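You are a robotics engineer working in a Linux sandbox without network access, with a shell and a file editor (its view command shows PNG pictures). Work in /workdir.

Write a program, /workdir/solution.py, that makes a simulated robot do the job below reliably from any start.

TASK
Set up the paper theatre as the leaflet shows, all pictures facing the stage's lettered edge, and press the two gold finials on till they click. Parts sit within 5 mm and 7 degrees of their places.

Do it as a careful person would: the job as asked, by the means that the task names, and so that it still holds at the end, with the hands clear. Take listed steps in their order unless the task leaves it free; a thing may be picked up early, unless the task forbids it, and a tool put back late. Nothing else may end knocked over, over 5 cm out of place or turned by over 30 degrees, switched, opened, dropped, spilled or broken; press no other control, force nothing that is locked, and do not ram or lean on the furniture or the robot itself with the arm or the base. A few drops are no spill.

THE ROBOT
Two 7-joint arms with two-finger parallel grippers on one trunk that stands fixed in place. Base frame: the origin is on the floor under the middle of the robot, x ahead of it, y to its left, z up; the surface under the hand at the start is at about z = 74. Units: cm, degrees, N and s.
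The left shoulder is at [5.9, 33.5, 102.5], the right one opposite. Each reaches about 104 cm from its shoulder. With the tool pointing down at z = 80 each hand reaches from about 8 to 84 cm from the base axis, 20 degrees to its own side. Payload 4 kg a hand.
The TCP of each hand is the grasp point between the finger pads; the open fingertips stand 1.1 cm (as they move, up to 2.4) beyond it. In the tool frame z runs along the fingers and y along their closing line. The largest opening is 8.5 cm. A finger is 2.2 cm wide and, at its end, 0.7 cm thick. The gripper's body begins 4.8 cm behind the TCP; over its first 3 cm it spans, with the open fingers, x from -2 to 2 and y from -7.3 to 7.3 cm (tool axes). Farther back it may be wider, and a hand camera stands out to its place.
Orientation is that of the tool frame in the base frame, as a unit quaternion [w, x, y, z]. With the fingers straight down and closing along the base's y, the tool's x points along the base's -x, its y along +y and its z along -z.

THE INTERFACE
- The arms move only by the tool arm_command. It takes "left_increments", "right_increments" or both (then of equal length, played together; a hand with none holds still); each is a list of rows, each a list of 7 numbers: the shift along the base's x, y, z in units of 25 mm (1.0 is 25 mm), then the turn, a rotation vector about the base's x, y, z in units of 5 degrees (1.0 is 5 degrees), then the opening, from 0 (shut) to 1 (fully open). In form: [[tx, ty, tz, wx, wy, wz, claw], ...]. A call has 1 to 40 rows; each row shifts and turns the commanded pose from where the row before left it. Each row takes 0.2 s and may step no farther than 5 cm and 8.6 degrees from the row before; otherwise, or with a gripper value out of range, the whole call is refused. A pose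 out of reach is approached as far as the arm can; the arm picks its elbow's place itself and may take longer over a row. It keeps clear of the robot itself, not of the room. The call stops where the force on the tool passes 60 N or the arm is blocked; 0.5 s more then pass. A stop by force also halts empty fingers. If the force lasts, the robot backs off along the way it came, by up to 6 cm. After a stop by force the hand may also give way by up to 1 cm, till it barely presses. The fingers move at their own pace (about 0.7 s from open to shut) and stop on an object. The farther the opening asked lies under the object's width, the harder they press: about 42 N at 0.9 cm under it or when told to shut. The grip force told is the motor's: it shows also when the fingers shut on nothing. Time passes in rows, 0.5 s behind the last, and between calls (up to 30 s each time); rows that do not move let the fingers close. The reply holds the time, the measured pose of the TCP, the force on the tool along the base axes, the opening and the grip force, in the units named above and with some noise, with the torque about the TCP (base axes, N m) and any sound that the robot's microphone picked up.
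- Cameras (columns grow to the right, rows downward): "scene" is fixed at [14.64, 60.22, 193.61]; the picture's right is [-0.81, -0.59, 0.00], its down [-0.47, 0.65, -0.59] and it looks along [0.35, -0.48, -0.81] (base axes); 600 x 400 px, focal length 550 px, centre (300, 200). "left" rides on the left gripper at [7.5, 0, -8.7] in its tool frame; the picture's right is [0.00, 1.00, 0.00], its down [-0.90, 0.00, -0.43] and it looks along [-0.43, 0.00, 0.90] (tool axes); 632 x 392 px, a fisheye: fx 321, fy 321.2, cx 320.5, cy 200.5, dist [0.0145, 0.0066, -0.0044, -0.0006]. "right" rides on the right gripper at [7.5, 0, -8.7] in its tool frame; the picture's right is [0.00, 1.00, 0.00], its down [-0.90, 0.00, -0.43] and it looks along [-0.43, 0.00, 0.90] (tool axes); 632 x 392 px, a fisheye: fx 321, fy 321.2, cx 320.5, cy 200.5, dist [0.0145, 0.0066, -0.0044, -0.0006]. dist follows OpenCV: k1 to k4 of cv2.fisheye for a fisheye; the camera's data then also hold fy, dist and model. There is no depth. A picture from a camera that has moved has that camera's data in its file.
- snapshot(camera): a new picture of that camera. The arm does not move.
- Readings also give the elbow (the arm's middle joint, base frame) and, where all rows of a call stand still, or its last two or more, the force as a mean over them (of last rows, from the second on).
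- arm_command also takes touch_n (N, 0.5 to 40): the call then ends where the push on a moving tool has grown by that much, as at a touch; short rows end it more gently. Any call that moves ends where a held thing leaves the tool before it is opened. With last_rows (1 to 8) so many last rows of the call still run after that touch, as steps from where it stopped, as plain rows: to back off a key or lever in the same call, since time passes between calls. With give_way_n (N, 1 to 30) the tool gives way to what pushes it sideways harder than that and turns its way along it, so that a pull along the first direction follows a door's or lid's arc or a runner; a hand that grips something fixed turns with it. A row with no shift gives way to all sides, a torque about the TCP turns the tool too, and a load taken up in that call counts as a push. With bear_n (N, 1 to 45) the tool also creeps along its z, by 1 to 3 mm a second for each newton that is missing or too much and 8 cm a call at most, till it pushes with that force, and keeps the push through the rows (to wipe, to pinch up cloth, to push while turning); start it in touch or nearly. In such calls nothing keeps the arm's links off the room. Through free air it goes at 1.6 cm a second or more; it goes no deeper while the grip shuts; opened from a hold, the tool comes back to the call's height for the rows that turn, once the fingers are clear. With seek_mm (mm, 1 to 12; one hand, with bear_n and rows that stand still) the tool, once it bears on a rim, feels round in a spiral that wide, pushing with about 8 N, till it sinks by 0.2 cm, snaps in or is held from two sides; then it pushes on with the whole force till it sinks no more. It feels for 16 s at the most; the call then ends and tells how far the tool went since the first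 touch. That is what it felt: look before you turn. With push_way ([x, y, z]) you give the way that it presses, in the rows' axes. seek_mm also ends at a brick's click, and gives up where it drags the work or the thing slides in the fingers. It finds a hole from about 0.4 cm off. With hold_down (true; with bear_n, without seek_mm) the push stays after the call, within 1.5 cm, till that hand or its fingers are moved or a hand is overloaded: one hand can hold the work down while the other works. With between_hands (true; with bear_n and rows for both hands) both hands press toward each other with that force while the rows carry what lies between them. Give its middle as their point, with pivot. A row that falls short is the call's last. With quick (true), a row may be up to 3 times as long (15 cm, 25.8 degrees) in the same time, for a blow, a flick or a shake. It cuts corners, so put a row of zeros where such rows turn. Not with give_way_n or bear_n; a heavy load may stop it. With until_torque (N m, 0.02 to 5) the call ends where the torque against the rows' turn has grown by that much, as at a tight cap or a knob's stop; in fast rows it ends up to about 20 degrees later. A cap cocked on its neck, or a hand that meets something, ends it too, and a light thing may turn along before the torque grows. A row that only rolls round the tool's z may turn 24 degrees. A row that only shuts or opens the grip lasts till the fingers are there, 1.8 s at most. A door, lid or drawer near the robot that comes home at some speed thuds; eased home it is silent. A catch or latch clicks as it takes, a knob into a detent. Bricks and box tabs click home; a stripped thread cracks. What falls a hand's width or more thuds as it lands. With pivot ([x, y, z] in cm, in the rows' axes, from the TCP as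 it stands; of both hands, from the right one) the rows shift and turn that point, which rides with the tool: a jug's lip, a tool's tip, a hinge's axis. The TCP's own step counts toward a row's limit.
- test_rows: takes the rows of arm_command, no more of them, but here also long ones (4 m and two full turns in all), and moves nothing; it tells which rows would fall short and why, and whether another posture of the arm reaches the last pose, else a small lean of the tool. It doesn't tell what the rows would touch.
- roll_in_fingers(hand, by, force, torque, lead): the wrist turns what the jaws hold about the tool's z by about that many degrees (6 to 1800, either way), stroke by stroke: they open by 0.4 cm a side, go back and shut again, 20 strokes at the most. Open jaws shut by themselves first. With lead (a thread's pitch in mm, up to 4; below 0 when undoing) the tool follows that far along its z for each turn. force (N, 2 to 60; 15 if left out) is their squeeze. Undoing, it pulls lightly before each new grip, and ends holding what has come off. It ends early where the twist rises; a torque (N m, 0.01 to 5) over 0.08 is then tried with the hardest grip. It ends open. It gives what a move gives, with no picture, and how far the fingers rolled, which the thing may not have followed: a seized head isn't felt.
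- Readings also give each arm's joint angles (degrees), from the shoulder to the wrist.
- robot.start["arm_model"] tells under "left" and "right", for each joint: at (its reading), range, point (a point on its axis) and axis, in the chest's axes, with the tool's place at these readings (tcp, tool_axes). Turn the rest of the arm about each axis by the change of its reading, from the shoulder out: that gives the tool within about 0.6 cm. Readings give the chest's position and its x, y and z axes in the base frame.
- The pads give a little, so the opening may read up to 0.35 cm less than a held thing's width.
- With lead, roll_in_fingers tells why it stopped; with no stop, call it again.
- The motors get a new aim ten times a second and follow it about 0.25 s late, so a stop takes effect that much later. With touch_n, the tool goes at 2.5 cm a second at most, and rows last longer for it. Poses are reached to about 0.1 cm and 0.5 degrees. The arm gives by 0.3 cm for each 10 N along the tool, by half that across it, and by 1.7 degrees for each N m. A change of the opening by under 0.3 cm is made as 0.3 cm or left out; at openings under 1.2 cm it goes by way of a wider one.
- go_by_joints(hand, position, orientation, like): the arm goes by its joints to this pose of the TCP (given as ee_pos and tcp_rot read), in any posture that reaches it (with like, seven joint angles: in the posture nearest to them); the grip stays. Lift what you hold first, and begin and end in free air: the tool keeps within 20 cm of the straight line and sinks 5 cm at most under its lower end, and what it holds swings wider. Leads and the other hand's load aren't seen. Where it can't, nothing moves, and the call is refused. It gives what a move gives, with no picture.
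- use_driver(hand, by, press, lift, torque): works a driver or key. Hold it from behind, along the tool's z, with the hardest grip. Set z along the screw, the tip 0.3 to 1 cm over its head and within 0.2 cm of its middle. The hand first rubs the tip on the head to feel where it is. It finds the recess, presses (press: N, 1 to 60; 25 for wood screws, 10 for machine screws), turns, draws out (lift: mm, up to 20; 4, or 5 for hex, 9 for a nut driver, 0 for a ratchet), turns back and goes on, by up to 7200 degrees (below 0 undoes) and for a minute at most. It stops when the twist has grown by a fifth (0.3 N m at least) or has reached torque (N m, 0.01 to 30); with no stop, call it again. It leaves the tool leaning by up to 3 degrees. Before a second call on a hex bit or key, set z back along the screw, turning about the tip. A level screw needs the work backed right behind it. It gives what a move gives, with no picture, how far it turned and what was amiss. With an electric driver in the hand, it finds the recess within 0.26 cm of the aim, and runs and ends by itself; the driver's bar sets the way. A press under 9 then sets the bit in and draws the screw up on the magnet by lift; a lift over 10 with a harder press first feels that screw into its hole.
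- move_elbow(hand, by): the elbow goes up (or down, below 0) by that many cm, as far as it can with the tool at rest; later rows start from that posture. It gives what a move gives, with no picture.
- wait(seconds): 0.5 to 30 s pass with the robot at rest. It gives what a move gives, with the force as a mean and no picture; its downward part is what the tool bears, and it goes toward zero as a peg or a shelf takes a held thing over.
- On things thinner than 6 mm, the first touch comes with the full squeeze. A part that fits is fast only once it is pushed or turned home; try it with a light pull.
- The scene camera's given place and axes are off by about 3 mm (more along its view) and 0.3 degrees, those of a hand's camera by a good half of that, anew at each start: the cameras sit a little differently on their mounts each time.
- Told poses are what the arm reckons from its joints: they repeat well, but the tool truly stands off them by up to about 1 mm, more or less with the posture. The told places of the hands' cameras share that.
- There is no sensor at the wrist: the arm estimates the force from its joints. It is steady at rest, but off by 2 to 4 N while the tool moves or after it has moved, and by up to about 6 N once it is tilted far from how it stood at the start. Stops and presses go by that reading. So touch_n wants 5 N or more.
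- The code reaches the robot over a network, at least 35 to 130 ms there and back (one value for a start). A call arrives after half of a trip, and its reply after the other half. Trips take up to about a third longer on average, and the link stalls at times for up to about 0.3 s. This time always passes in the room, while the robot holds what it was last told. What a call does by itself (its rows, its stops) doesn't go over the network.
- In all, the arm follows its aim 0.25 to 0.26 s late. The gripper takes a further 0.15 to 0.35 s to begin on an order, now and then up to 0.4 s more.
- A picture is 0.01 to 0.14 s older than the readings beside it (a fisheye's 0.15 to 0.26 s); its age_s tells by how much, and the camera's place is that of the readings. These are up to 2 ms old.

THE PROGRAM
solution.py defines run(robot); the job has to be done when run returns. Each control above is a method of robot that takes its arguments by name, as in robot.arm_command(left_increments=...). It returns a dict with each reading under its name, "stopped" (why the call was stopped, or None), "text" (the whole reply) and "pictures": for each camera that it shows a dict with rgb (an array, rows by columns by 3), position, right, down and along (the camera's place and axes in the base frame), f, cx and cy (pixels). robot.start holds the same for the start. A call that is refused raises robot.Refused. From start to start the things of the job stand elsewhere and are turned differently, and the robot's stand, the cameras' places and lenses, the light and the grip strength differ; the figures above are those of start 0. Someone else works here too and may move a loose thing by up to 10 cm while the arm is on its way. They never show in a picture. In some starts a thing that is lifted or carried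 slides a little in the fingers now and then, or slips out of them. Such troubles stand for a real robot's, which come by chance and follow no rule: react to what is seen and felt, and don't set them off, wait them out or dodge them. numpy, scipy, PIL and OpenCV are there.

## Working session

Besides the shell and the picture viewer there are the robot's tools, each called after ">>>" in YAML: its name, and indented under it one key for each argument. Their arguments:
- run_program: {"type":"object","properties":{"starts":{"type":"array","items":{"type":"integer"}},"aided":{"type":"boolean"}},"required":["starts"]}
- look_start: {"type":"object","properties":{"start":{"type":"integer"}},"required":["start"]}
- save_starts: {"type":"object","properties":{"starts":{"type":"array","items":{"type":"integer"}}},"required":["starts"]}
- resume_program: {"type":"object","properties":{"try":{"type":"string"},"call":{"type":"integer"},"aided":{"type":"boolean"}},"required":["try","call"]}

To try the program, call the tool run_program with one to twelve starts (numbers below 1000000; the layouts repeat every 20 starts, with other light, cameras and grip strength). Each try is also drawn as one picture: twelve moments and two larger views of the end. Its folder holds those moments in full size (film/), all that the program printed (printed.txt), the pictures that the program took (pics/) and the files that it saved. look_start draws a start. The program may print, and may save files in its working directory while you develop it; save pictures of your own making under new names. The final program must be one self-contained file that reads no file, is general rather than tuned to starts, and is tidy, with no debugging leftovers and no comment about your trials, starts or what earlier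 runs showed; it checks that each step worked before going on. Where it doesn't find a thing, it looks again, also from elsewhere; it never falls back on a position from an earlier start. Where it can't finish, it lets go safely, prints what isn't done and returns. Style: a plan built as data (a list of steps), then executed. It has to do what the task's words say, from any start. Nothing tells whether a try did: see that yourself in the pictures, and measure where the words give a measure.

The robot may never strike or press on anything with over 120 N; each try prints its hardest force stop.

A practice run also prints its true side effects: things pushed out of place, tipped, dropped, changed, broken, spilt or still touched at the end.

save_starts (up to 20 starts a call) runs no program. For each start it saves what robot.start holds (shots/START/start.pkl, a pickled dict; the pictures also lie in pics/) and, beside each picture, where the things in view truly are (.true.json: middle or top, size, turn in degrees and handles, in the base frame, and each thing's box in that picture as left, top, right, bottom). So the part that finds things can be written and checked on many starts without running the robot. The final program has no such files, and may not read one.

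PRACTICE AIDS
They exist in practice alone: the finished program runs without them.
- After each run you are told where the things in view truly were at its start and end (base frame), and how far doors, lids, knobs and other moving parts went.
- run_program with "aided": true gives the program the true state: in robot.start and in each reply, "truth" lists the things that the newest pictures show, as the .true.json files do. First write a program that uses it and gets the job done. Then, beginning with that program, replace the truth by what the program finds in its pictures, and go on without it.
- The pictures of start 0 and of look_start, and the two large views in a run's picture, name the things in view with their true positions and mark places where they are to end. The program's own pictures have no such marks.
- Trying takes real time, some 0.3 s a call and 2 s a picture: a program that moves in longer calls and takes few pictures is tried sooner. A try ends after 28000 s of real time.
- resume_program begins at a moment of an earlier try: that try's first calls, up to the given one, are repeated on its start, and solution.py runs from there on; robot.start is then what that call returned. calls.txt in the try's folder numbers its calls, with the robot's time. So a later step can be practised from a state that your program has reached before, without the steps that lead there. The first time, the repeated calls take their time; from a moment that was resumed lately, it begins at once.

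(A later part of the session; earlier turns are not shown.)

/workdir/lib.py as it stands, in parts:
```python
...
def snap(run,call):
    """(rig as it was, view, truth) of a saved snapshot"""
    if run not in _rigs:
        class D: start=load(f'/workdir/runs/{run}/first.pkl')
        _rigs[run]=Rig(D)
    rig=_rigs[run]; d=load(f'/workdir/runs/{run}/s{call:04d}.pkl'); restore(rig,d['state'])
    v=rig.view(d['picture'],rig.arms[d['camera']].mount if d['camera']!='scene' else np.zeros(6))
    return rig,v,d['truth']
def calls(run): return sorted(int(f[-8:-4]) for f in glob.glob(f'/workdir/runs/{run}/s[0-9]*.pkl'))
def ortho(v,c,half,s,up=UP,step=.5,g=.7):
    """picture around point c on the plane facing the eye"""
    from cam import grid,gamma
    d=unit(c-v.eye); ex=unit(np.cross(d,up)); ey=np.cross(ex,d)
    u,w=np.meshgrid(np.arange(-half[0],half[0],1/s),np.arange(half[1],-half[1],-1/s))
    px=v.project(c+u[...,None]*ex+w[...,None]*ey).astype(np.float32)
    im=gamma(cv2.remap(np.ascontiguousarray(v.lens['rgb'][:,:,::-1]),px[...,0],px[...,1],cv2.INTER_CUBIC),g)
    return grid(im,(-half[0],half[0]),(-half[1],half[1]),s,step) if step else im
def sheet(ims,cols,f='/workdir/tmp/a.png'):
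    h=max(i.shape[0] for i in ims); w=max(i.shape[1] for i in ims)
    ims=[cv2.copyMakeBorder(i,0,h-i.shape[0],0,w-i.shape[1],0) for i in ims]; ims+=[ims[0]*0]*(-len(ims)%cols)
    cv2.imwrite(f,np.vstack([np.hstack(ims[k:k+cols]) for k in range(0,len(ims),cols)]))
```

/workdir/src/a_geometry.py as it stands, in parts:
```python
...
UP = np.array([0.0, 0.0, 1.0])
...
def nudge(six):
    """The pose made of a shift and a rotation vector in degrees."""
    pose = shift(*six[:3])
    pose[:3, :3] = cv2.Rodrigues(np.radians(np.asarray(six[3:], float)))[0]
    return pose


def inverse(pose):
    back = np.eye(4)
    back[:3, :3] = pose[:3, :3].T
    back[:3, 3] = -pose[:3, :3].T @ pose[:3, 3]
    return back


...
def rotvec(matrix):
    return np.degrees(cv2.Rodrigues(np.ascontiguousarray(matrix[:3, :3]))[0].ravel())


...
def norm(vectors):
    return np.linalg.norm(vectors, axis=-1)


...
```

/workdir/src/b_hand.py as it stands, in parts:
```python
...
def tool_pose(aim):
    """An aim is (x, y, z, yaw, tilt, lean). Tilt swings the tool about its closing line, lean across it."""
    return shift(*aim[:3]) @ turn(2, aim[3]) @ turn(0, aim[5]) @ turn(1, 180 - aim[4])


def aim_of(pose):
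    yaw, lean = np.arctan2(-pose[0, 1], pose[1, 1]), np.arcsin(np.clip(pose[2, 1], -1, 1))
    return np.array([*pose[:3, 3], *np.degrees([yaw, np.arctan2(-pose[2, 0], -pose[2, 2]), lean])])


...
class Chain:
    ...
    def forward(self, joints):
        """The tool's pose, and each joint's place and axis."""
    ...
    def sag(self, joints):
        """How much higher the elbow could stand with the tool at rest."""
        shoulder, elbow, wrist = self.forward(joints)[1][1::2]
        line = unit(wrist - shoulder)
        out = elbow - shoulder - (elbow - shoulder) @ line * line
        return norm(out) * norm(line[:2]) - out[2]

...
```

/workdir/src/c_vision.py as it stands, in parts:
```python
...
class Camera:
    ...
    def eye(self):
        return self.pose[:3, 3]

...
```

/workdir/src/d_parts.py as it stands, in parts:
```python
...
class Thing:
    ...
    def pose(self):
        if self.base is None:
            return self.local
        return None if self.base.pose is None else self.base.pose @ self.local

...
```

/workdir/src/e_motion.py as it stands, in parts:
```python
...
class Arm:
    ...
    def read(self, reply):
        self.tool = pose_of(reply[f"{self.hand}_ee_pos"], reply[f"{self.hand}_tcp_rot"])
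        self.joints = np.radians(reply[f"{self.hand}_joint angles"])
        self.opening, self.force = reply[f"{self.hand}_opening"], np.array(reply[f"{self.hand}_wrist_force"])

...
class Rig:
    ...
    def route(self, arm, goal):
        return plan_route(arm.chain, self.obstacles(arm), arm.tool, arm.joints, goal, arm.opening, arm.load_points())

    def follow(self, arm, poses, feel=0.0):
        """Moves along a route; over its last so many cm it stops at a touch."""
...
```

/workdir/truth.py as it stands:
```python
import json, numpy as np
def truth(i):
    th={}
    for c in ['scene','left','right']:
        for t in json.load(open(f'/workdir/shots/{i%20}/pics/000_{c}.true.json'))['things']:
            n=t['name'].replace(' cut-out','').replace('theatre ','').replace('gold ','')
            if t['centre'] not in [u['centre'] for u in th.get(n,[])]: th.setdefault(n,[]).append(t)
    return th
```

```bash
cd /workdir && cut -c1-220 runs/008_start0/log.txt | sed -n 30,75p; python3 - <<'E'
from truth import truth
for i in range(20):
    T=truth(i)
    print(i,[(k,[ (t['centre'],t['yaw'],t['tilt']) for t in v]) for k,v in T.items() if 'finial' in k])
print(list(truth(0).keys())); print(truth(0)[[k for k in truth(0) if 'finial' in k][0]])
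E
```

```text
[ 22    30] post view Sight(bearing=150, elevation=45, distance=11)
[ 23    31] arm_ r 5  [ 60.32 -33.61  91.54 150.36 -20.    -0.05] F [-0.7  0.4  1. ] M [ 0.05 -0.01  0.01] op 8.51 0.0  
[ 24    31] snapshot right
[ 24    31] post view Sight(bearing=150, elevation=80, distance=11)
[ 25    34] arm_ r 7  [ 43.91 -35.1   78.17 120.27 -20.03   0.19] F [0.  1.  0.3] M [-0.06  0.14 -0.1 ] op 8.51 0.0  
[ 26    34] snapshot right
[ 26    34] arch view Sight(bearing=180, elevation=80, distance=11)
[ 27    37] arm_ r 14  [ 42.35 -30.43  78.39  60.51  -0.1    0.06] F [-0.2  1.4  0.2] M [-0.14 -0.13  0.04] op 8.51 0.0  
[ 28    37] snapshot right
[ 28    37] arch view Sight(bearing=170, elevation=20, distance=13)
[ 29    39] arm_ r 6  [ 49.91 -26.99  78.9   30.74  -0.22   0.06] F [-0.8  0.2 -0.8] M [-0.02 -0.15  0.07] op 8.51 0.0  
[ 30    39] snapshot right
[ 30    39] arch view Sight(bearing=120, elevation=35, distance=13)
[ 31    44] arm_ r 21  [ 74.39 -28.15  82.92 120.72 -19.92   0.06] F [0.2 0.8 0.2] M [-0.25  0.02 -0.11] op 8.51 0.1  
[ 32    44] snapshot right
[ 32    44] finial view Sight(bearing=180, elevation=85, distance=12) {'name': 'gold finial', 'centre': [78.1, -31.6, 76.6], 'size': [2.2, 2.2, 2.6], 'yaw': -38.0, 'tilt': 95, 'foot_top_z': [75.3, 78.0]}
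[ 33    46] arm_ r 6  [ 67.66 -28.14  87.44 120.72 -19.92   0.06] F [ 0.4  1.6 -0.4] M [-0.15 -0.15 -0.2 ] op 8.51 0.0  
[ 34    46] snapshot right
[ 34    46] finial view Sight(bearing=180, elevation=45, distance=12) {'name': 'gold finial', 'centre': [78.1, -31.6, 76.6], 'size': [2.2, 2.2, 2.6], 'yaw': -38.0, 'tilt': 95, 'foot_top_z': [75.3, 78.0]}
[ 35    49] arm_ r 9  [ 77.91 -19.54  77.2  120.77 -40.03   0.12] F [-1.2  0.7 -0.2] M [-0.19 -0.1   0.06] op 8.51 0.1  
[ 36    49] snapshot right
[ 36    49] finial view Sight(bearing=90, elevation=45, distance=12) {'name': 'gold finial', 'centre': [78.1, -31.6, 76.6], 'size': [2.2, 2.2, 2.6], 'yaw': -38.0, 'tilt': 95, 'foot_top_z': [75.3, 78.0]}
[ 37    51] arm_ r 7  [ 81.75 -20.41  79.52 150.94 -20.23  -0.01] F [0.3 0.8 1.2] M [-0.22  0.12  0.15] op 8.51 0.1  
[ 38    51] snapshot right
[ 38    51] finial view Sight(bearing=52.0, elevation=25, distance=13) {'name': 'gold finial', 'centre': [78.1, -31.6, 76.6], 'size': [2.2, 2.2, 2.6], 'yaw': -38.0, 'tilt': 95, 'foot_top_z': [75.3, 78.0]}
[ 39    57] arm_ r 24  [ 83.83 -33.41  80.26  60.98  39.89  -0.01] F [0.3 0.  0.9] M [-0.03 -0.13  0.14] op 8.51 0.1  
[ 40    57] snapshot right
[ 40    57] finial view Sight(bearing=-128.0, elevation=25, distance=13) {'name': 'gold finial', 'centre': [78.1, -31.6, 76.6], 'size': [2.2, 2.2, 2.6], 'yaw': -38.0, 'tilt': 95, 'foot_top_z': [75.3, 78.0]}
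[ 41    58] arm_ r 3  [ 85.57 -31.82  82.64  60.98  39.89  -0.01] F [-0.6  1.  -0.5] M [-0.07 -0.12  0.11] op 8.51 0.0  
[ 42    58] snapshot right
[ 42    58] finial view Sight(bearing=-38.0, elevation=25, distance=13) {'name': 'gold finial', 'centre': [78.1, -31.6, 76.6], 'size': [2.2, 2.2, 2.6], 'yaw': -38.0, 'tilt': 95, 'foot_top_z': [75.3, 78.0]}
[ 43    83] arm_ r 22  [ 75.47 -19.94  78.72 121.12 -40.11  -0.08] F [-1.4 -0.4  1.1] M [0.13 0.04 0.37] op 8.51 0.0  
[ 44    83] snapshot right
[ 44    83] finial view Sight(bearing=142.0, elevation=25, distance=13) {'name': 'gold finial', 'centre': [78.1, -31.6, 76.6], 'size': [2.2, 2.2, 2.6], 'yaw': -38.0, 'tilt': 95, 'foot_top_z': [75.3, 78.0]}
[ 45    89] arm_ r 26  [ 64.62 -52.46  80.65 121.12 -40.11  -0.08] F [ 0.  -0.2  0. ] M [-0.08  0.1   0.09] op 8.51 0.0  
[ 46    89] snapshot right
[ 46    89] finial view Sight(bearing=180, elevation=85, distance=12) {'name': 'gold finial', 'centre': [66.3, -52.6, 75.2], 'size': [2.2, 2.2, 2.6], 'yaw': -74.0, 'tilt': 160, 'foot_top_z': [73.5, 76.9]}
[ 47    91] arm_ r 5  [ 52.82 -53.23  76.55 120.95 -19.97   0.21] F [-0.7  0.1  1.1] M [0.03 0.03 0.06] op 8.51 0.1  
[ 48    91] snapshot right
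[ 48    91] finial view Sight(bearing=180, elevation=45, distance=12) {'name': 'gold finial', 'centre': [66.3, -52.6, 75.2], 'size': [2.2, 2.2, 2.6], 'yaw': -74.0, 'tilt': 160, 'foot_top_z': [73.5, 76.9]}
[ 49    95] arm_ r 17  [  58.75  -43.54   80.76 -178.97    0.12    0.11] F [-1.1 -0.7  0. ] M [ 0.23 -0.26  0.09] op 8.51 0.1  
[ 50    95] snapshot right
[ 50    95] finial view Sight(bearing=90, elevation=45, distance=12) {'name': 'gold finial', 'centre': [66.3, -52.6, 75.2], 'size': [2.2, 2.2, 2.6], 'yaw': -74.0, 'tilt': 160, 'foot_top_z': [73.5, 76.9]}
[ 51   100] arm_ r 16  [  65.91  -55.52   79.42 -149.01   19.98    0.08] F [ 1.  -0.6  0.5] M [-0.08 -0.02 -0.03] op 8.51 0.1  
[ 52   100] snapshot right
[ 52   100] finial view Sight(bearing=16.0, elevation=25, distance=13) {'name': 'gold finial', 'centre': [66.3, -52.6, 75.2], 'size': [2.2, 2.2, 2.6], 'yaw': -74.0, 'tilt': 160, 'foot_top_z': [73.5, 76.9]}
0 [('finial', [([78.1, -31.6, 76.6], -38.0, 95), ([66.3, -52.6, 75.2], -74.0, 160)])]
1 [('finial', [([50.8, -26.4, 76.6], -16.0, 95), ([71.8, -18.7, 75.0], 7.0, 80)])]
2 [('finial', [([49.8, -37.2, 76.6], 46.0, 95), ([65.1, -24.6, 76.6], -16.0, 95)])]
3 [('finial', [([50.9, -22.1, 76.6], 152.0, 95), ([57.0, -34.9, 76.6], 64.0, 95)])]
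4 [('finial', [([52.2, -39.6, 76.6], 147.0, 95), ([62.0, -22.2, 76.6], 7.0, 95)])]
5 [('finial', [([71.5, -28.1, 76.6], -44.0, 95), ([61.4, -34.9, 76.6], -135.0, 95)])]
6 [('finial', [([59.2, -21.1, 76.6], -159.0, 95), ([66.1, -46.4, 76.6], -143.0, 95)])]
7 [('finial', [([74.4, -46.6, 75.2], -117.0, 128), ([52.8, -26.4, 76.6], 129.0, 95)])]
8 [('finial', [([49.6, -46.5, 76.7], -117.0, 92), ([59.5, -18.5, 75.3], 98.0, 0)])]
9 [('finial', [([70.5, -24.0, 76.6], -18.0, 95), ([49.6, -27.5, 76.6], -108.0, 95)])]
10 [('finial', [([74.7, -31.5, 76.6], 159.0, 95), ([55.4, -31.2, 76.6], 156.0, 95)])]
11 [('finial', [([69.3, -18.6, 76.6], 75.0, 95), ([61.6, -21.5, 76.6], 42.0, 95)])]
12 [('finial', [([59.8, -31.8, 76.6], -59.0, 95), ([70.8, -27.0, 76.6], 144.0, 95)])]
13 [('finial', [([59.9, -16.8, 75.0], -159.0, 90), ([64.8, -27.6, 76.6], 149.0, 95)])]
14 [('finial', [([58.8, -28.6, 76.6], 136.0, 95), ([87.3, -35.3, 75.0], 118.0, 90)])]
15 [('finial', [([79.2, -37.7, 76.6], -106.0, 95), ([51.8, -37.4, 76.6], -10.0, 95)])]
16 [('finial', [([64.5, -23.2, 76.6], 77.0, 95), ([49.2, -24.6, 76.6], 157.0, 95)])]
17 [('finial', [([66.3, -24.5, 76.6], 169.0, 95), ([67.4, -44.1, 76.6], 164.0, 95)])]
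18 [('finial', [([47.0, -29.0, 75.0], 125.0, 80), ([56.5, -29.6, 76.6], -170.0, 95)])]
19 [('finial', [([55.5, -28.8, 76.6], -47.0, 95), ([66.9, -38.5, 76.6], -179.0, 95)])]
['stage', 'sky backdrop', 'apple tree', 'cottage', 'fir tree', 'pink flower', 'sunflower', 'tulip', 'toadstool', 'snail', 'post', 'arch', 'finial', 'slotted scenery board']
[{'name': 'gold finial', 'centre': [78.1, -31.6, 76.6], 'size': [2.2, 2.2, 2.6], 'yaw': -38.0, 'tilt': 95, 'foot_top_z': [75.3, 78.0], 'box': [303, 126, 311, 134]}, {'name': 'gold finial', 'centre': [66.3, -52.6, 75.2], 'size': [2.2, 2.2, 2.6], 'yaw': -74.0, 'tilt': 160, 'foot_top_z': [73.5, 76.9], 'box': [376, 104, 384, 113]}]
```

```bash
cd /workdir && cat > tmp/f1.py <<'E'
exec(open('/workdir/lib.py').read())
ims=[]
for run,cs,c in (('008_start0',(32,34,36,38,40,42),(78.1,-31.6,76.6)),('008_start0',(46,48,50,52,54,56),(66.3,-52.6,75.2)),('008_start7',(32,34,36,38,40),(74.4,-46.6,75.2))):
    for k in cs:
        try: rig,v,t=snap(run,k)
        except Exception as e: continue
        ims.append(ortho(v,np.array(c),(2.2,2.2),60,up=UP+(.01,0,0)))
sheet(ims,6)
E
python3 tmp/f1.py; grep -a "47    82" runs/008_start7/log.txt | cut -c1-700; cat runs/008_start7/printed.txt | cut -c1-300 | tail
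```

```text
[ 47    82] arm_ r 11  [ 53.86 -28.28  80.96  29.8   40.27  -1.58] F [ 3.1  0.6 -0.2] M [-0.17  0.56  0.38] op 8.51 0.0 {'the right upper arm leant on something, up to 70 N': '', 'hardest press of base, trunk or arm so far': '69 N', 'stops so far': 1, 'stopped in row 11 (right hand)': 'the arm was blocked (upper arm on something outside); the commanded pose is now the measured one'} STOP stopped in row 11 (right hand): the arm was blocked (upper arm on something outside); the commanded pose is now the measured one
[ 47    82] TEXT 'time: 82.4\nleft_ee_pos: [39.97, 40.04, 104.95]\nleft_tcp_rot: [-0.001, -0.5, 0.866, 0.0]\nleft_wrist_force: [0.0, 0.2, 0.9]\nleft_mean force: [-0.29, 0.25, 1.32]\nleft_moment: [-0.04, -0.22, -0.02]\nleft_opening: 8.51\nleft_grasp_force: 0.1\nleft_joint angles: [-43.6, 8.6, -36.5, 98.5, 5.3, 74.8, 126.0]\nleft_elbow: [9.79, 37.5, 144.08]\nright_ee_pos: [53.86, -28.28, 80.96]\nright_tcp_rot: [0.336, -0.246, 0'
[ 47    82] TROUBLE stopped in row 11 (right hand): the arm was blocked (upper arm on something outside); the commanded pose is now the measured one
[ 54   102] END cpu 11
```

View /workdir/tmp/a.png

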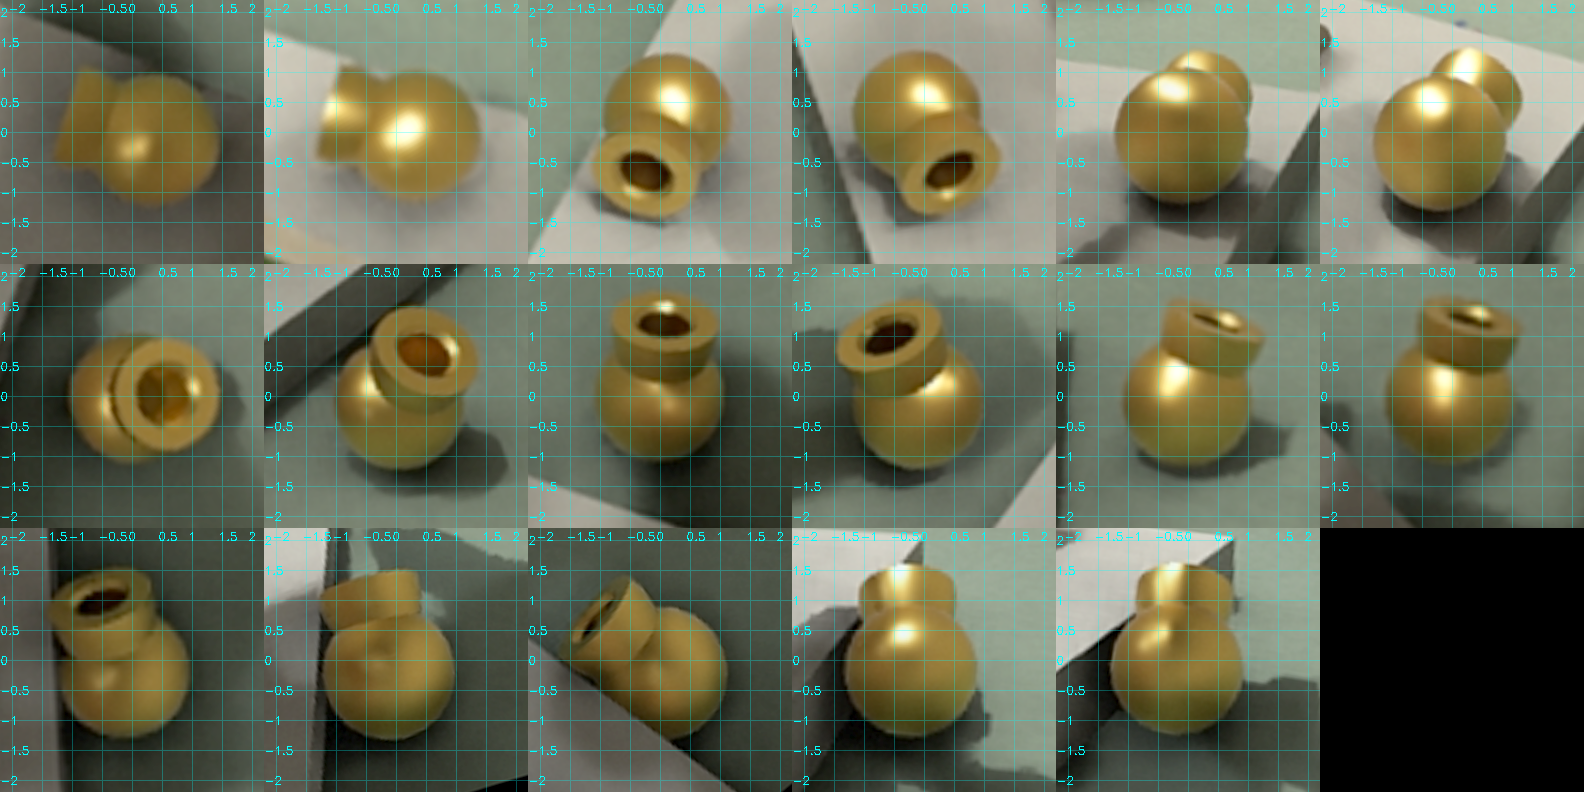

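View /workdir/runs/008_start7/film.png

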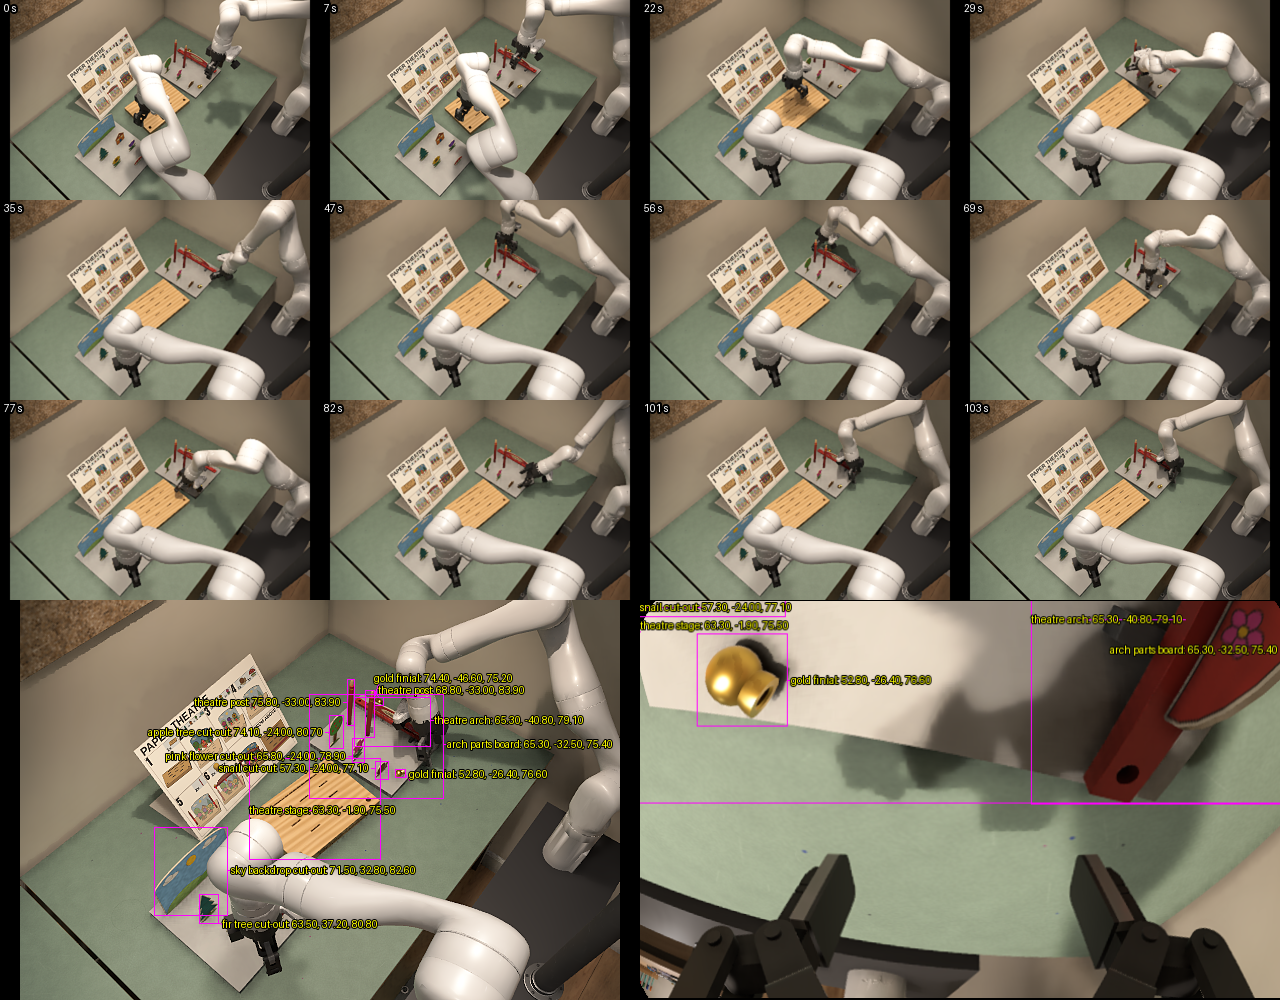

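```bash
cd /workdir && cat > tmp/f2.py <<'E'
exec(open('/workdir/lib.py').read())
run='008_start7'
for k in calls(run):
    rig,v,t=snap(run,k); a=rig.arms['right']
    print(k,np.degrees(a.joints).round(),a.chain.forward(a.joints)[1][3].round(),round(a.chain.sag(a.joints),1),aim_of(a.tool).round(),rig.scene.wall)
rig,v,t=snap(run,46); a=rig.arms['right']
print(a.chain.points.round(1),a.chain.axes.round(2))
goal=tool_pose((53.86,-28.28,80.96,29.8,40,0))
r=rig.route(a,goal)
q=a.joints
for p in r[0]:
    q,pl=a.chain.follow(q,p); print(aim_of(p).round(),np.degrees(q).round(),pl[3].round())
E
python3 tmp/f2.py; sed -n 44,49p runs/008_start7/calls.txt | cut -c1-600
```

```text
3 [ -9.  26. -42.  81.  20.  76. 146.] [ 24. -37. 140.] 1.3 [ 52. -19. 104.  -0.   5.  -0.] -56.0
4 [ -9.  26. -42.  81.  20.  76. 146.] [ 24. -37. 140.] 1.3 [ 52. -19. 104.  -0.   5.  -0.] -56.0
5 [ -9.  26. -42.  81.  20.  76. 146.] [ 24. -37. 140.] 1.3 [ 52. -19. 104.  -0.   5.  -0.] -56.0
8 [  7.  45. -37.  76.  27.  68. 134.] [ 35. -30. 133.] 2.3 [55. -9. 90. -0.  0.  0.] -62.0
10 [ 25.  57. -15.  42.  12.  81.  55.] [ 38. -18. 125.] 0.4 [ 63.   0.  90. -90.  -0.   0.] -62.0
12 [ 27.  43.   4.  70.  -3.  67. -23.] [ 32. -21. 133.] 0.0 [ 58.  -9.  90. 180.  -0.   0.] -62.0
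14 [  38.   57.   24.   43.  -20.   83. -112.] [ 34. -12. 125.] 0.7 [63.  0. 90. 90. -0. -0.] -62.0
16 [  50.   52.   40.   79.    7.   72. -112.] [ 28.  -8. 128.] 3.0 [ 55. -25.  89.  90. -40.  -0.] -62.0
18 [  49.   53.   40.   77.    7.   72. -111.] [ 29.  -8. 128.] 3.0 [ 56. -26.  89.  90. -40.  -0.] -62.0
20 [ 46.  44.  33.  99.  30.  20. -82.] [ 27. -12. 132.] 2.0 [ 67. -23.  87. 150. -40.   0.] -62.0
22 [ 44.  37.  38. 110.  33.  13. -79.] [ 25. -16. 136.] 2.0 [ 63. -30.  89. 150. -40.   0.] -62.0
24 [ 13.  33.   5.  90.  14.  42. -49.] [ 29. -28. 138.] 0.0 [ 64. -30.  91. 149. -20.   0.] -62.0
26 [ 13.  35.  18. 130.  22.  -1. -52.] [ 30. -28. 137.] 0.4 [ 47. -39.  78. 149. -20.   0.] -62.0
28 [ 15.  38.  21. 113. -24.  34. -98.] [ 31. -27. 136.] 0.7 [ 47. -33.  78.  59.   0.   0.] -62.0
30 [  23.   45.   30.   98.  -30.   46. -130.] [ 34. -22. 132.] 1.6 [ 55. -29.  79.  30.   0.  -0.] -62.0
32 [  1.  62.  18.  44. -16.  76. -78.] [ 43. -33. 122.] 0.4 [ 73. -39.  83.  90.  -0.  -0.] -62.0
34 [-20.  53.  -3.  83. -62.  30. -80.] [ 37. -45. 128.] 0.0 [ 76. -41.  82.  29.  40.  -0.] -62.0
36 [   8.   64.   40.   59.  -51.   52. -146.] [ 44. -28. 120.] 3.2 [ 80. -42.  80.  -1.  20.   0.] -62.0
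38 [-36.  56. -29.  93. -62.  -8. -89.] [ 34. -54. 126.] 2.3 [ 74. -49.  79.  -1.  40.  -0.] -62.0
40 [-34.  56. -23.  90. -65.  -3. -88.] [ 34. -53. 126.] 1.5 [ 75. -51.  79.  -1.  40.  -0.] -62.0
42 [  25.   47.   25.   88.  -24.   50. -143.] [ 34. -20. 131.] 1.1 [ 58. -23.  80.  29.   0.  -0.] -62.0
44 [ -32.   47.  -51.  131.  -33.  -28. -112.] [ 32. -50. 131.] 5.9 [ 54. -21.  83.  29.  40.  -0.] -62.0
46 [  47.   48.   45.  105.  -61.   29. -147.] [ 28. -10. 130.] 4.1 [ 60. -19.  79.  -1.  20.   0.] -62.0
49 [   7.   66.  -38.   70. -123.  -95. -159.] [ 44. -29. 120.] 3.7 [  56.  -27.   80. -105.   40.   -0.] -62.0
51 [   6.   55.  -43.  107. -109.  -80. -164.] [ 40. -30. 127.] 5.0 [ 48. -28.  80. -75.  40.  -0.] -62.0
54 [-20.  52. -36.  88.  31.  72. -10.] [ 37. -45. 129.] 3.0 [  48.  -36.   81. -165.   20.    0.] -62.0
[[  6.  -33.   89.6]
 [  5.9 -33.5 102.5]
 [ 12.1 -35.3 122.5]
 [ 18.1 -36.  142.7]
 [ 34.3 -23.3 138.9]
 [ 42.6 -17.2 136.9]
 [ 42.6 -17.1 120.2]] [[ 0.    0.    1.  ]
 [ 0.18  0.98  0.  ]
 [-0.3   0.06 -0.95]
 [-0.54  0.81  0.22]
 [-0.79 -0.58  0.19]
 [-0.59  0.81 -0.  ]
 [-0.   -0.    1.  ]]
[ 60. -19.  83.  -1.  20.   0.] [  50.   45.   51.  104.  -55.   35. -152.] [ 26. -10. 132.]
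[ 60. -19.  83.  -1.  20.   0.] [  50.   45.   51.  104.  -55.   35. -152.] [ 26. -10. 132.]
[ 59. -21.  83.   6.  24.   0.] [  43.   39.   40.  112.  -64.   23. -131.] [ 26. -15. 135.]
[ 57. -23.  83.  12.  29.   0.] [ 25.  33.  19. 120. -90.  11. -92.] [ 27. -24. 138.]
[ 56. -25.  83.  19.  33.   0.] [  25.   33.   29.  126. -114.   25.  -58.] [ 27. -23. 137.]
[ 55. -27.  83.  25.  37.   0.] [  21.   35.   33.  131. -116.   39.  -42.] [ 29. -25. 137.]
[ 54. -28.  83.  30.  40.   0.] [  16.   37.   35.  133. -114.   48.  -35.] [ 31. -27. 136.]
[ 54. -28.  83.  30.  40.   0.] [  16.   37.   35.  133. -114.   48.  -35.] [ 31. -27. 136.]
[ 54. -28.  81.  30.  40.   0.] [  15.   42.   34.  134. -119.   51.  -30.] [ 34. -26. 134.]
[ 54. -28.  81.  30.  40.   0.] [  15.   42.   34.  134. -119.   51.  -30.] [ 34. -26. 134.]
44 72.1 s snapshot
45 76.5 s arm_command
46 76.7 s snapshot
47 82.4 s arm_command
48 88.1 s arm_command
49 88.2 s snapshot
```

```bash
cd /workdir && cat > tmp/f3.py <<'E'
exec(open('/workdir/lib.py').read())
def fol(ch,q,pose,lam,it=12):
    for _ in range(it):
        tool, places, axes = ch.forward(q)
        error = np.concatenate([(pose[:3, 3] - tool[:3, 3]) / 100, np.radians(rotvec(pose @ inverse(tool)))])
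        if np.abs(error).max() < 2e-4: break
        J = np.concatenate([np.cross(axes,(tool[:3, 3] - places) / 100), axes], 1).T
        c = J.T @ np.linalg.solve(J @ J.T + lam * np.eye(6), error)
        q = q + c * min(1.0, 0.15 / np.abs(c).max())
    return q
for run in ('008_start7','008_start0'):
  cs=[c for c in calls(run) if c>=14]
  for k,k2 in zip(cs,cs[1:]):
    rig,v,t=snap(run,k2); a=rig.arms['right']; goal=a.sent.copy(); q1=a.joints.copy()
    if (run,k)==('008_start7',46): goal=tool_pose((53.86,-28.28,80.96,29.8,40,0))
    rig,v,t=snap(run,k)
    r=rig.route(a,goal)
    if r is None: print(k,'none'); continue
    out=[]
    for sub,lam in ((1,2e-5),(4,2e-5),(4,1e-3),(4,1e-2)):
        q=a.joints; last=a.tool; m=99
        for p in r[0]:
            d=rotvec(p@inverse(last))
            for s in range(1,sub+1):
                P=nudge((0,0,0,*d*s/sub))@last; P[:3,3]=last[:3,3]+(p[:3,3]-last[:3,3])*s/sub
                q=fol(a.chain,q,P,lam); m=min(m,abs(np.degrees(q[5])))
            last=p
        out.append(f"{norm(a.chain.forward(q)[1][3]-a.chain.forward(q1)[1][3]):5.1f} {np.degrees(np.abs(q-q1).max()):4.0f}")
        if (run,k)==('008_start7',46): print('   ',np.degrees(q).round(),a.chain.forward(q)[1][3].round())
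    print(k,f'minJ6 {m:4.0f}',' | '.join(out),np.degrees(q1).round())
E
OMP_NUM_THREADS=1 python3 tmp/f3.py
```

```text
14 minJ6   72   0.2    0 |   0.2    0 |   0.2    0 |   0.2    0 [  50.   52.   40.   79.    7.   72. -112.]
16 minJ6   72   0.1    0 |   0.1    0 |   0.1    0 |   0.1    0 [  49.   53.   40.   77.    7.   72. -111.]
18 minJ6   20   0.1    0 |   0.2    1 |   0.2    1 |   0.2    1 [ 46.  44.  33.  99.  30.  20. -82.]
20 minJ6   13   0.1    1 |   0.1    1 |   0.1    1 |   0.1    1 [ 44.  37.  38. 110.  33.  13. -79.]
22 minJ6   16   0.2    1 |   0.1    0 |   0.1    0 |   0.2    1 [ 13.  33.   5.  90.  14.  42. -49.]
24 minJ6    0   0.1    2 |   0.1    1 |   0.1    1 |   0.0    1 [ 13.  35.  18. 130.  22.  -1. -52.]
26 minJ6    0   0.3    1 |   0.3    1 |   0.3    1 |   0.3    1 [ 15.  38.  21. 113. -24.  34. -98.]
28 minJ6   34   0.5    1 |   0.4    1 |   0.4    1 |   0.4    1 [  23.   45.   30.   98.  -30.   46. -130.]
30 minJ6   46   0.2    1 |   0.2    1 |   0.2    1 |   0.2    1 [  1.  62.  18.  44. -16.  76. -78.]
32 minJ6   31   0.2    0 |   0.1    0 |   0.1    0 |   0.1    0 [-20.  53.  -3.  83. -62.  30. -80.]
34 minJ6   31   3.0   11 |   3.0   11 |   3.0   11 |   3.0   11 [   8.   64.   40.   59.  -51.   52. -146.]
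36 minJ6   17  13.1   45 |  13.7   45 |  14.0   44 |  14.5   44 [-36.  56. -29.  93. -62.  -8. -89.]
38 minJ6    2   0.3    1 |   0.3    1 |   0.3    1 |   0.3    1 [-34.  56. -23.  90. -65.  -3. -88.]
40 minJ6    1   0.1    0 |   0.3    1 |   0.4    1 |   0.5    1 [  25.   47.   25.   88.  -24.   50. -143.]
42 minJ6    1   0.4    2 |   0.7    3 |   0.9    3 |   1.3    5 [ -32.   47.  -51.  131.  -33.  -28. -112.]
44 minJ6   15  24.3   75 |  24.5   74 |  24.9   75 |  25.6   77 [  47.   48.   45.  105.  -61.   29. -147.]
    [  15.   42.   34.  134. -119.   51.  -30.] [ 34. -26. 134.]
    [  15.   42.   34.  134. -119.   51.  -30.] [ 34. -26. 134.]
    [  15.   42.   35.  134. -119.   52.  -30.] [ 34. -26. 134.]
    [  16.   42.   35.  134. -119.   52.  -31.] [ 34. -26. 133.]
46 minJ6   13  17.2  146 |  17.2  146 |  17.1  147 |  17.1  147 [   7.   66.  -38.   70. -123.  -95. -159.]
49 minJ6   80   0.3    1 |   0.2    0 |   0.2    0 |   0.2    0 [   6.   55.  -43.  107. -109.  -80. -164.]
51 minJ6    1   0.8    2 |   0.5    1 |   0.3    1 |   0.1    0 [-20.  52. -36.  88.  31.  72. -10.]
14 minJ6   65   0.3    1 |   0.4    1 |   0.4    1 |   0.4    1 [  53.   48.   43.   90.    8.   64. -111.]
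16 minJ6   62   0.2    0 |   0.2    0 |   0.2    0 |   0.2    0 [  46.   53.   42.   84.    7.   62. -108.]
18 minJ6   12   0.3    1 |   0.3    1 |   0.3    1 |   0.3    1 [ 47.  42.  39. 109.  32.  11. -82.]
20 minJ6    5   0.2    1 |   0.2    1 |   0.2    1 |   0.2    1 [ 45.  35.  44. 118.  35.   5. -77.]
22 minJ6    8   0.3    1 |   0.1    0 |   0.1    0 |   0.2    1 [  8.  29.   3.  98.  16.  38. -46.]
24 minJ6   11   0.3    2 |   0.2    1 |   0.2    1 |   0.2    0 [ 32.  36.  27. 128.  17.  12. -86.]
26 minJ6   13   0.1    1 |   0.2    1 |   0.1    1 |   0.2    1 [  15.   34.   16.  122.  -19.   27. -105.]
28 minJ6   28   0.2    0 |   0.2    1 |   0.2    1 |   0.3    1 [  25.   40.   26.  107.  -27.   39. -132.]
30 minJ6   41   0.2    1 |   0.2    1 |   0.2    1 |   0.2    1 [ 20.  59.  18.  56.   4.  60. -72.]
32 minJ6   55   0.1    0 |   0.1    0 |   0.1    0 |   0.1    0 [ 24.  47.  19.  73.   6.  55. -73.]
34 minJ6   55   0.1    0 |   0.1    0 |   0.1    0 |   0.1    0 [ 35.  75.  30.  42.  13.  63. -92.]
36 minJ6   52   0.2    0 |   0.2    0 |   0.2    0 |   0.2    0 [ 17.  68.   8.  41.   8.  58. -48.]
38 minJ6   58   0.2    1 |   0.2    1 |   0.3    1 |   0.3    1 [-18.  75. -13.  33. -29.  65. -92.]
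40 minJ6   66   0.4    1 |   0.4    1 |   0.4    1 |   0.4    1 [-15.  77. -12.  24. -29.  70. -97.]
42 minJ6   59   0.5    2 |   0.5    2 |   0.5    2 |   0.5    2 [ 35.  69.  22.  52.  22.  60. -98.]
44 minJ6    0   0.9    3 |   0.3    1 |   0.3    0 |   0.2    1 [  15.   51.   29.  100.   47.   16. -103.]
46 minJ6   15   0.4    2 |   0.3    2 |   0.3    2 |   0.3    2 [-12.  42.   5. 110.  40.  17. -81.]
48 minJ6   19   0.2    0 |   0.0    0 |   0.0    0 |   0.0    0 [-30.  50. -33.  84.  31.  55. -11.]
50 minJ6   56   0.2    2 |   0.2    1 |   0.2    1 |   0.2    1 [-20.  75. -29.  28.  40.  96.  37.]
52 minJ6   48   1.2    3 |   0.6    2 |   0.6    2 |   0.6    2 [-28.  48. -30. 112. 100.  50.  44.]
54 minJ6   50   0.0    0 |   0.1    0 |   0.1    0 |   0.1    0 [-21.  48. -32. 100.  87.  56.  56.]
```

```bash
cd /workdir && cat > tmp/f3.py <<'E'
exec(open('/workdir/lib.py').read())
run='008_start7'
for k,k2 in ((34,36),(36,38),(44,46),(46,49),(49,51),(51,54)):
    rig,v,t=snap(run,k2); a=rig.arms['right']; goal=a.sent.copy(); q1=a.joints.copy()
    if (run,k)==('008_start7',46): goal=tool_pose((53.86,-28.28,80.96,29.8,40,0))
    rig,v,t=snap(run,k)
    r=rig.route(a,goal); q=a.joints; print(k,np.degrees(q).round())
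    for p in r[0][::2]+r[0][-1:]:
        q,pl=a.chain.follow(q,p); print('    ',aim_of(p).round(),np.degrees(q).round(),pl[3].round())
    print('  true',np.degrees(q1).round(),a.chain.forward(q1)[1][3].round())
E
OMP_NUM_THREADS=1 python3 tmp/f3.py
```

```text
34 [-20.  53.  -3.  83. -62.  30. -80.]
     [ 76. -41.  86.  29.  40.  -0.] [-19.  49.   0.  82. -59.  34. -86.] [ 36. -44. 130.]
     [ 76. -41.  93.  29.  40.  -0.] [-16.  43.   5.  79. -53.  41. -95.] [ 34. -41. 133.]
     [ 77. -41.  93.  23.  36.  -0.] [  -9.   43.   12.   77.  -48.   41. -109.] [ 35. -38. 133.]
     [ 79. -42.  93.  10.  27.  -0.] [   2.   48.   26.   66.  -39.   49. -137.] [ 37. -33. 131.]
     [ 80. -42.  93.  -1.  20.   0.] [   4.   55.   34.   50.  -35.   63. -157.] [ 40. -31. 127.]
     [ 80. -42.  88.  -1.  20.   0.] [   5.   57.   33.   54.  -36.   57. -155.] [ 41. -31. 125.]
     [ 80. -42.  83.  -1.  20.   0.] [   5.   60.   31.   58.  -38.   51. -152.] [ 43. -31. 123.]
     [ 80. -42.  80.  -1.  20.   0.] [   4.   62.   30.   59.  -39.   48. -151.] [ 43. -31. 122.]
     [ 80. -42.  80.  -1.  20.   0.] [   4.   62.   30.   59.  -39.   48. -151.] [ 43. -31. 122.]
  true [   8.   64.   40.   59.  -51.   52. -146.] [ 44. -28. 120.]
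36 [   8.   64.   40.   59.  -51.   52. -146.]
     [ 80. -42.  81.  -1.  20.   0.] [   8.   63.   41.   59.  -50.   52. -147.] [ 43. -28. 121.]
     [ 80. -42.  83.  -1.  20.   0.] [   8.   62.   42.   58.  -49.   55. -148.] [ 43. -28. 122.]
     [ 78. -45.  83.  -1.  28.   0.] [   6.   55.   36.   74.  -57.   39. -132.] [ 41. -30. 126.]
     [ 74. -49.  83.  -1.  40.  -0.] [-14.  48.   8.  93. -90.  16. -79.] [ 36. -41. 131.]
     [ 74. -49.  79.  -1.  40.  -0.] [ -14.   52.    7.   94. -107.   16.  -62.] [ 38. -42. 128.]
     [ 74. -49.  79.  -1.  40.  -0.] [ -14.   52.    7.   94. -107.   16.  -62.] [ 38. -42. 128.]
  true [-36.  56. -29.  93. -62.  -8. -89.] [ 34. -54. 126.]
44 [ -32.   47.  -51.  131.  -33.  -28. -112.]
     [ 54. -21.  83.  29.  40.  -0.] [ -32.   47.  -51.  131.  -33.  -27. -112.] [ 31. -50. 132.]
     [ 56. -20.  83.  23.  36.  -0.] [ -21.   41.  -44.  127.  -47.  -23. -112.] [ 31. -44. 134.]
     [ 58. -19.  83.  10.  27.  -0.] [  -0.   36.  -23.  115. -104.  -16.  -77.] [ 30. -34. 137.]
     [ 60. -19.  83.  -1.  20.   0.] [  -3.   42.  -33.  102. -124.  -34.  -66.] [ 34. -35. 134.]
     [ 60. -19.  79.  -1.  20.   0.] [   0.   45.  -28.  103. -118.  -29.  -72.] [ 35. -33. 133.]
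     [ 60. -19.  79.  -1.  20.   0.] [   0.   45.  -28.  103. -118.  -29.  -72.] [ 35. -33. 133.]
  true [  47.   48.   45.  105.  -61.   29. -147.] [ 28. -10. 130.]
46 [  47.   48.   45.  105.  -61.   29. -147.]
     [ 60. -19.  83.  -1.  20.   0.] [  50.   45.   51.  104.  -55.   35. -152.] [ 26. -10. 132.]
     [ 59. -21.  83.   6.  24.   0.] [  43.   39.   40.  112.  -64.   23. -131.] [ 26. -15. 135.]
     [ 56. -25.  83.  19.  33.   0.] [  25.   33.   28.  126. -114.   25.  -58.] [ 27. -24. 137.]
     [ 54. -28.  83.  30.  40.   0.] [  16.   37.   35.  133. -114.   48.  -35.] [ 31. -27. 136.]
     [ 54. -28.  81.  30.  40.   0.] [  15.   42.   34.  134. -119.   51.  -30.] [ 34. -26. 134.]
     [ 54. -28.  81.  30.  40.   0.] [  15.   42.   34.  134. -119.   51.  -30.] [ 34. -26. 134.]
  true [   7.   66.  -38.   70. -123.  -95. -159.] [ 44. -29. 120.]
49 [   7.   66.  -38.   70. -123.  -95. -159.]
     [  56.  -27.   82. -105.   40.   -0.] [   7.   64.  -38.   70. -124.  -96. -158.] [ 44. -29. 121.]
     [ 54. -28.  82. -98.  40.  -0.] [   6.   61.  -40.   80. -121.  -92. -159.] [ 42. -30. 123.]
     [ 50. -28.  82. -83.  40.  -0.] [   6.   56.  -42.   98. -114.  -84. -161.] [ 40. -30. 127.]
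     [ 48. -28.  82. -75.  40.   0.] [   6.   53.  -43.  107. -110.  -80. -163.] [ 39. -30. 128.]
     [ 48. -28.  80. -75.  40.   0.] [   6.   55.  -42.  107. -109.  -80. -164.] [ 40. -30. 127.]
     [ 48. -28.  80. -75.  40.   0.] [   6.   55.  -42.  107. -109.  -80. -164.] [ 40. -30. 127.]
  true [   6.   55.  -43.  107. -109.  -80. -164.] [ 40. -30. 127.]
51 [   6.   55.  -43.  107. -109.  -80. -164.]
     [ 48. -28.  84. -75.  40.  -0.] [   4.   50.  -45.  106. -113.  -83. -160.] [ 38. -31. 130.]
     [ 48. -28.  87. -75.  40.  -0.] [   4.   47.  -47.  105. -115.  -85. -157.] [ 37. -32. 131.]
     [ 48. -29.  87. -59.  39.  -0.] [  -0.   43.  -50.  116. -106.  -77. -152.] [ 35. -34. 133.]
     [ 48. -29.  87. -43.  38.  -0.] [  -7.   40.  -53.  126.  -96.  -69. -146.] [ 32. -37. 135.]
     [ 48. -30.  87. -27.  37.  -0.] [ -16.   37.  -56.  133.  -85.  -59. -138.] [ 29. -41. 137.]
     [ 48. -30.  87. -11.  35.  -0.] [ -28.   34.  -59.  138.  -73.  -47. -127.] [ 26. -45. 137.]
     [ 48. -30.  87.   5.  34.  -0.] [ -42.   34.  -60.  139.  -63.  -32. -111.] [ 22. -49. 138.]
     [ 48. -31.  87.  21.  33.  -0.] [-49.  32. -55. 136. -60. -13. -91.] [ 19. -50. 139.]
     [ 48. -31.  87.  37.  32.  -0.] [-42.  27. -35. 130. -54.  11. -78.] [ 19. -46. 140.]
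     [ 48. -32.  87.  53.  31.  -0.] [-39.  28. -26. 122. -40.  26. -75.] [ 21. -46. 140.]
     [ 48. -32.  87.  69.  29.  -0.] [-37.  31. -23. 114. -29.  38. -71.] [ 23. -47. 139.]
     [ 48. -33.  87.  85.  28.  -0.] [-35.  35. -23. 105. -20.  49. -66.] [ 25. -47. 137.]
     [ 48. -33.  87. 101.  27.  -0.] [-33.  38. -24.  98. -12.  58. -60.] [ 28. -48. 136.]
     [ 48. -33.  87. 117.  26.  -0.] [-30.  41. -26.  91.  -5.  65. -52.] [ 30. -47. 134.]
     [ 48. -34.  87. 133.  25.  -0.] [-27.  44. -27.  86.   2.  72. -44.] [ 31. -47. 133.]
     [ 48. -34.  87. 149.  23.  -0.] [-25.  46. -29.  83.   9.  76. -35.] [ 33. -46. 132.]
     [ 48. -35.  87. 165.  22.  -0.] [-23.  46. -32.  82.  15.  79. -25.] [ 34. -45. 132.]
     [  48.  -35.   87. -179.   21.   -0.] [-21.  46. -34.  83.  22.  80. -16.] [ 34. -44. 132.]
     [  48.  -35.   87. -165.   20.   -0.] [-20.  46. -36.  85.  27.  79.  -7.] [ 34. -44. 132.]
     [  48.  -35.   83. -165.   20.   -0.] [-20.  49. -35.  87.  28.  74.  -9.] [ 36. -44. 130.]
     [  48.  -35.   81. -165.   20.   -0.] [-19.  51. -34.  88.  30.  71. -10.] [ 37. -44. 129.]
     [  48.  -35.   81. -165.   20.   -0.] [-19.  51. -34.  88.  30.  71. -10.] [ 37. -44. 129.]
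  true [-20.  52. -36.  88.  31.  72. -10.] [ 37. -45. 129.]
```

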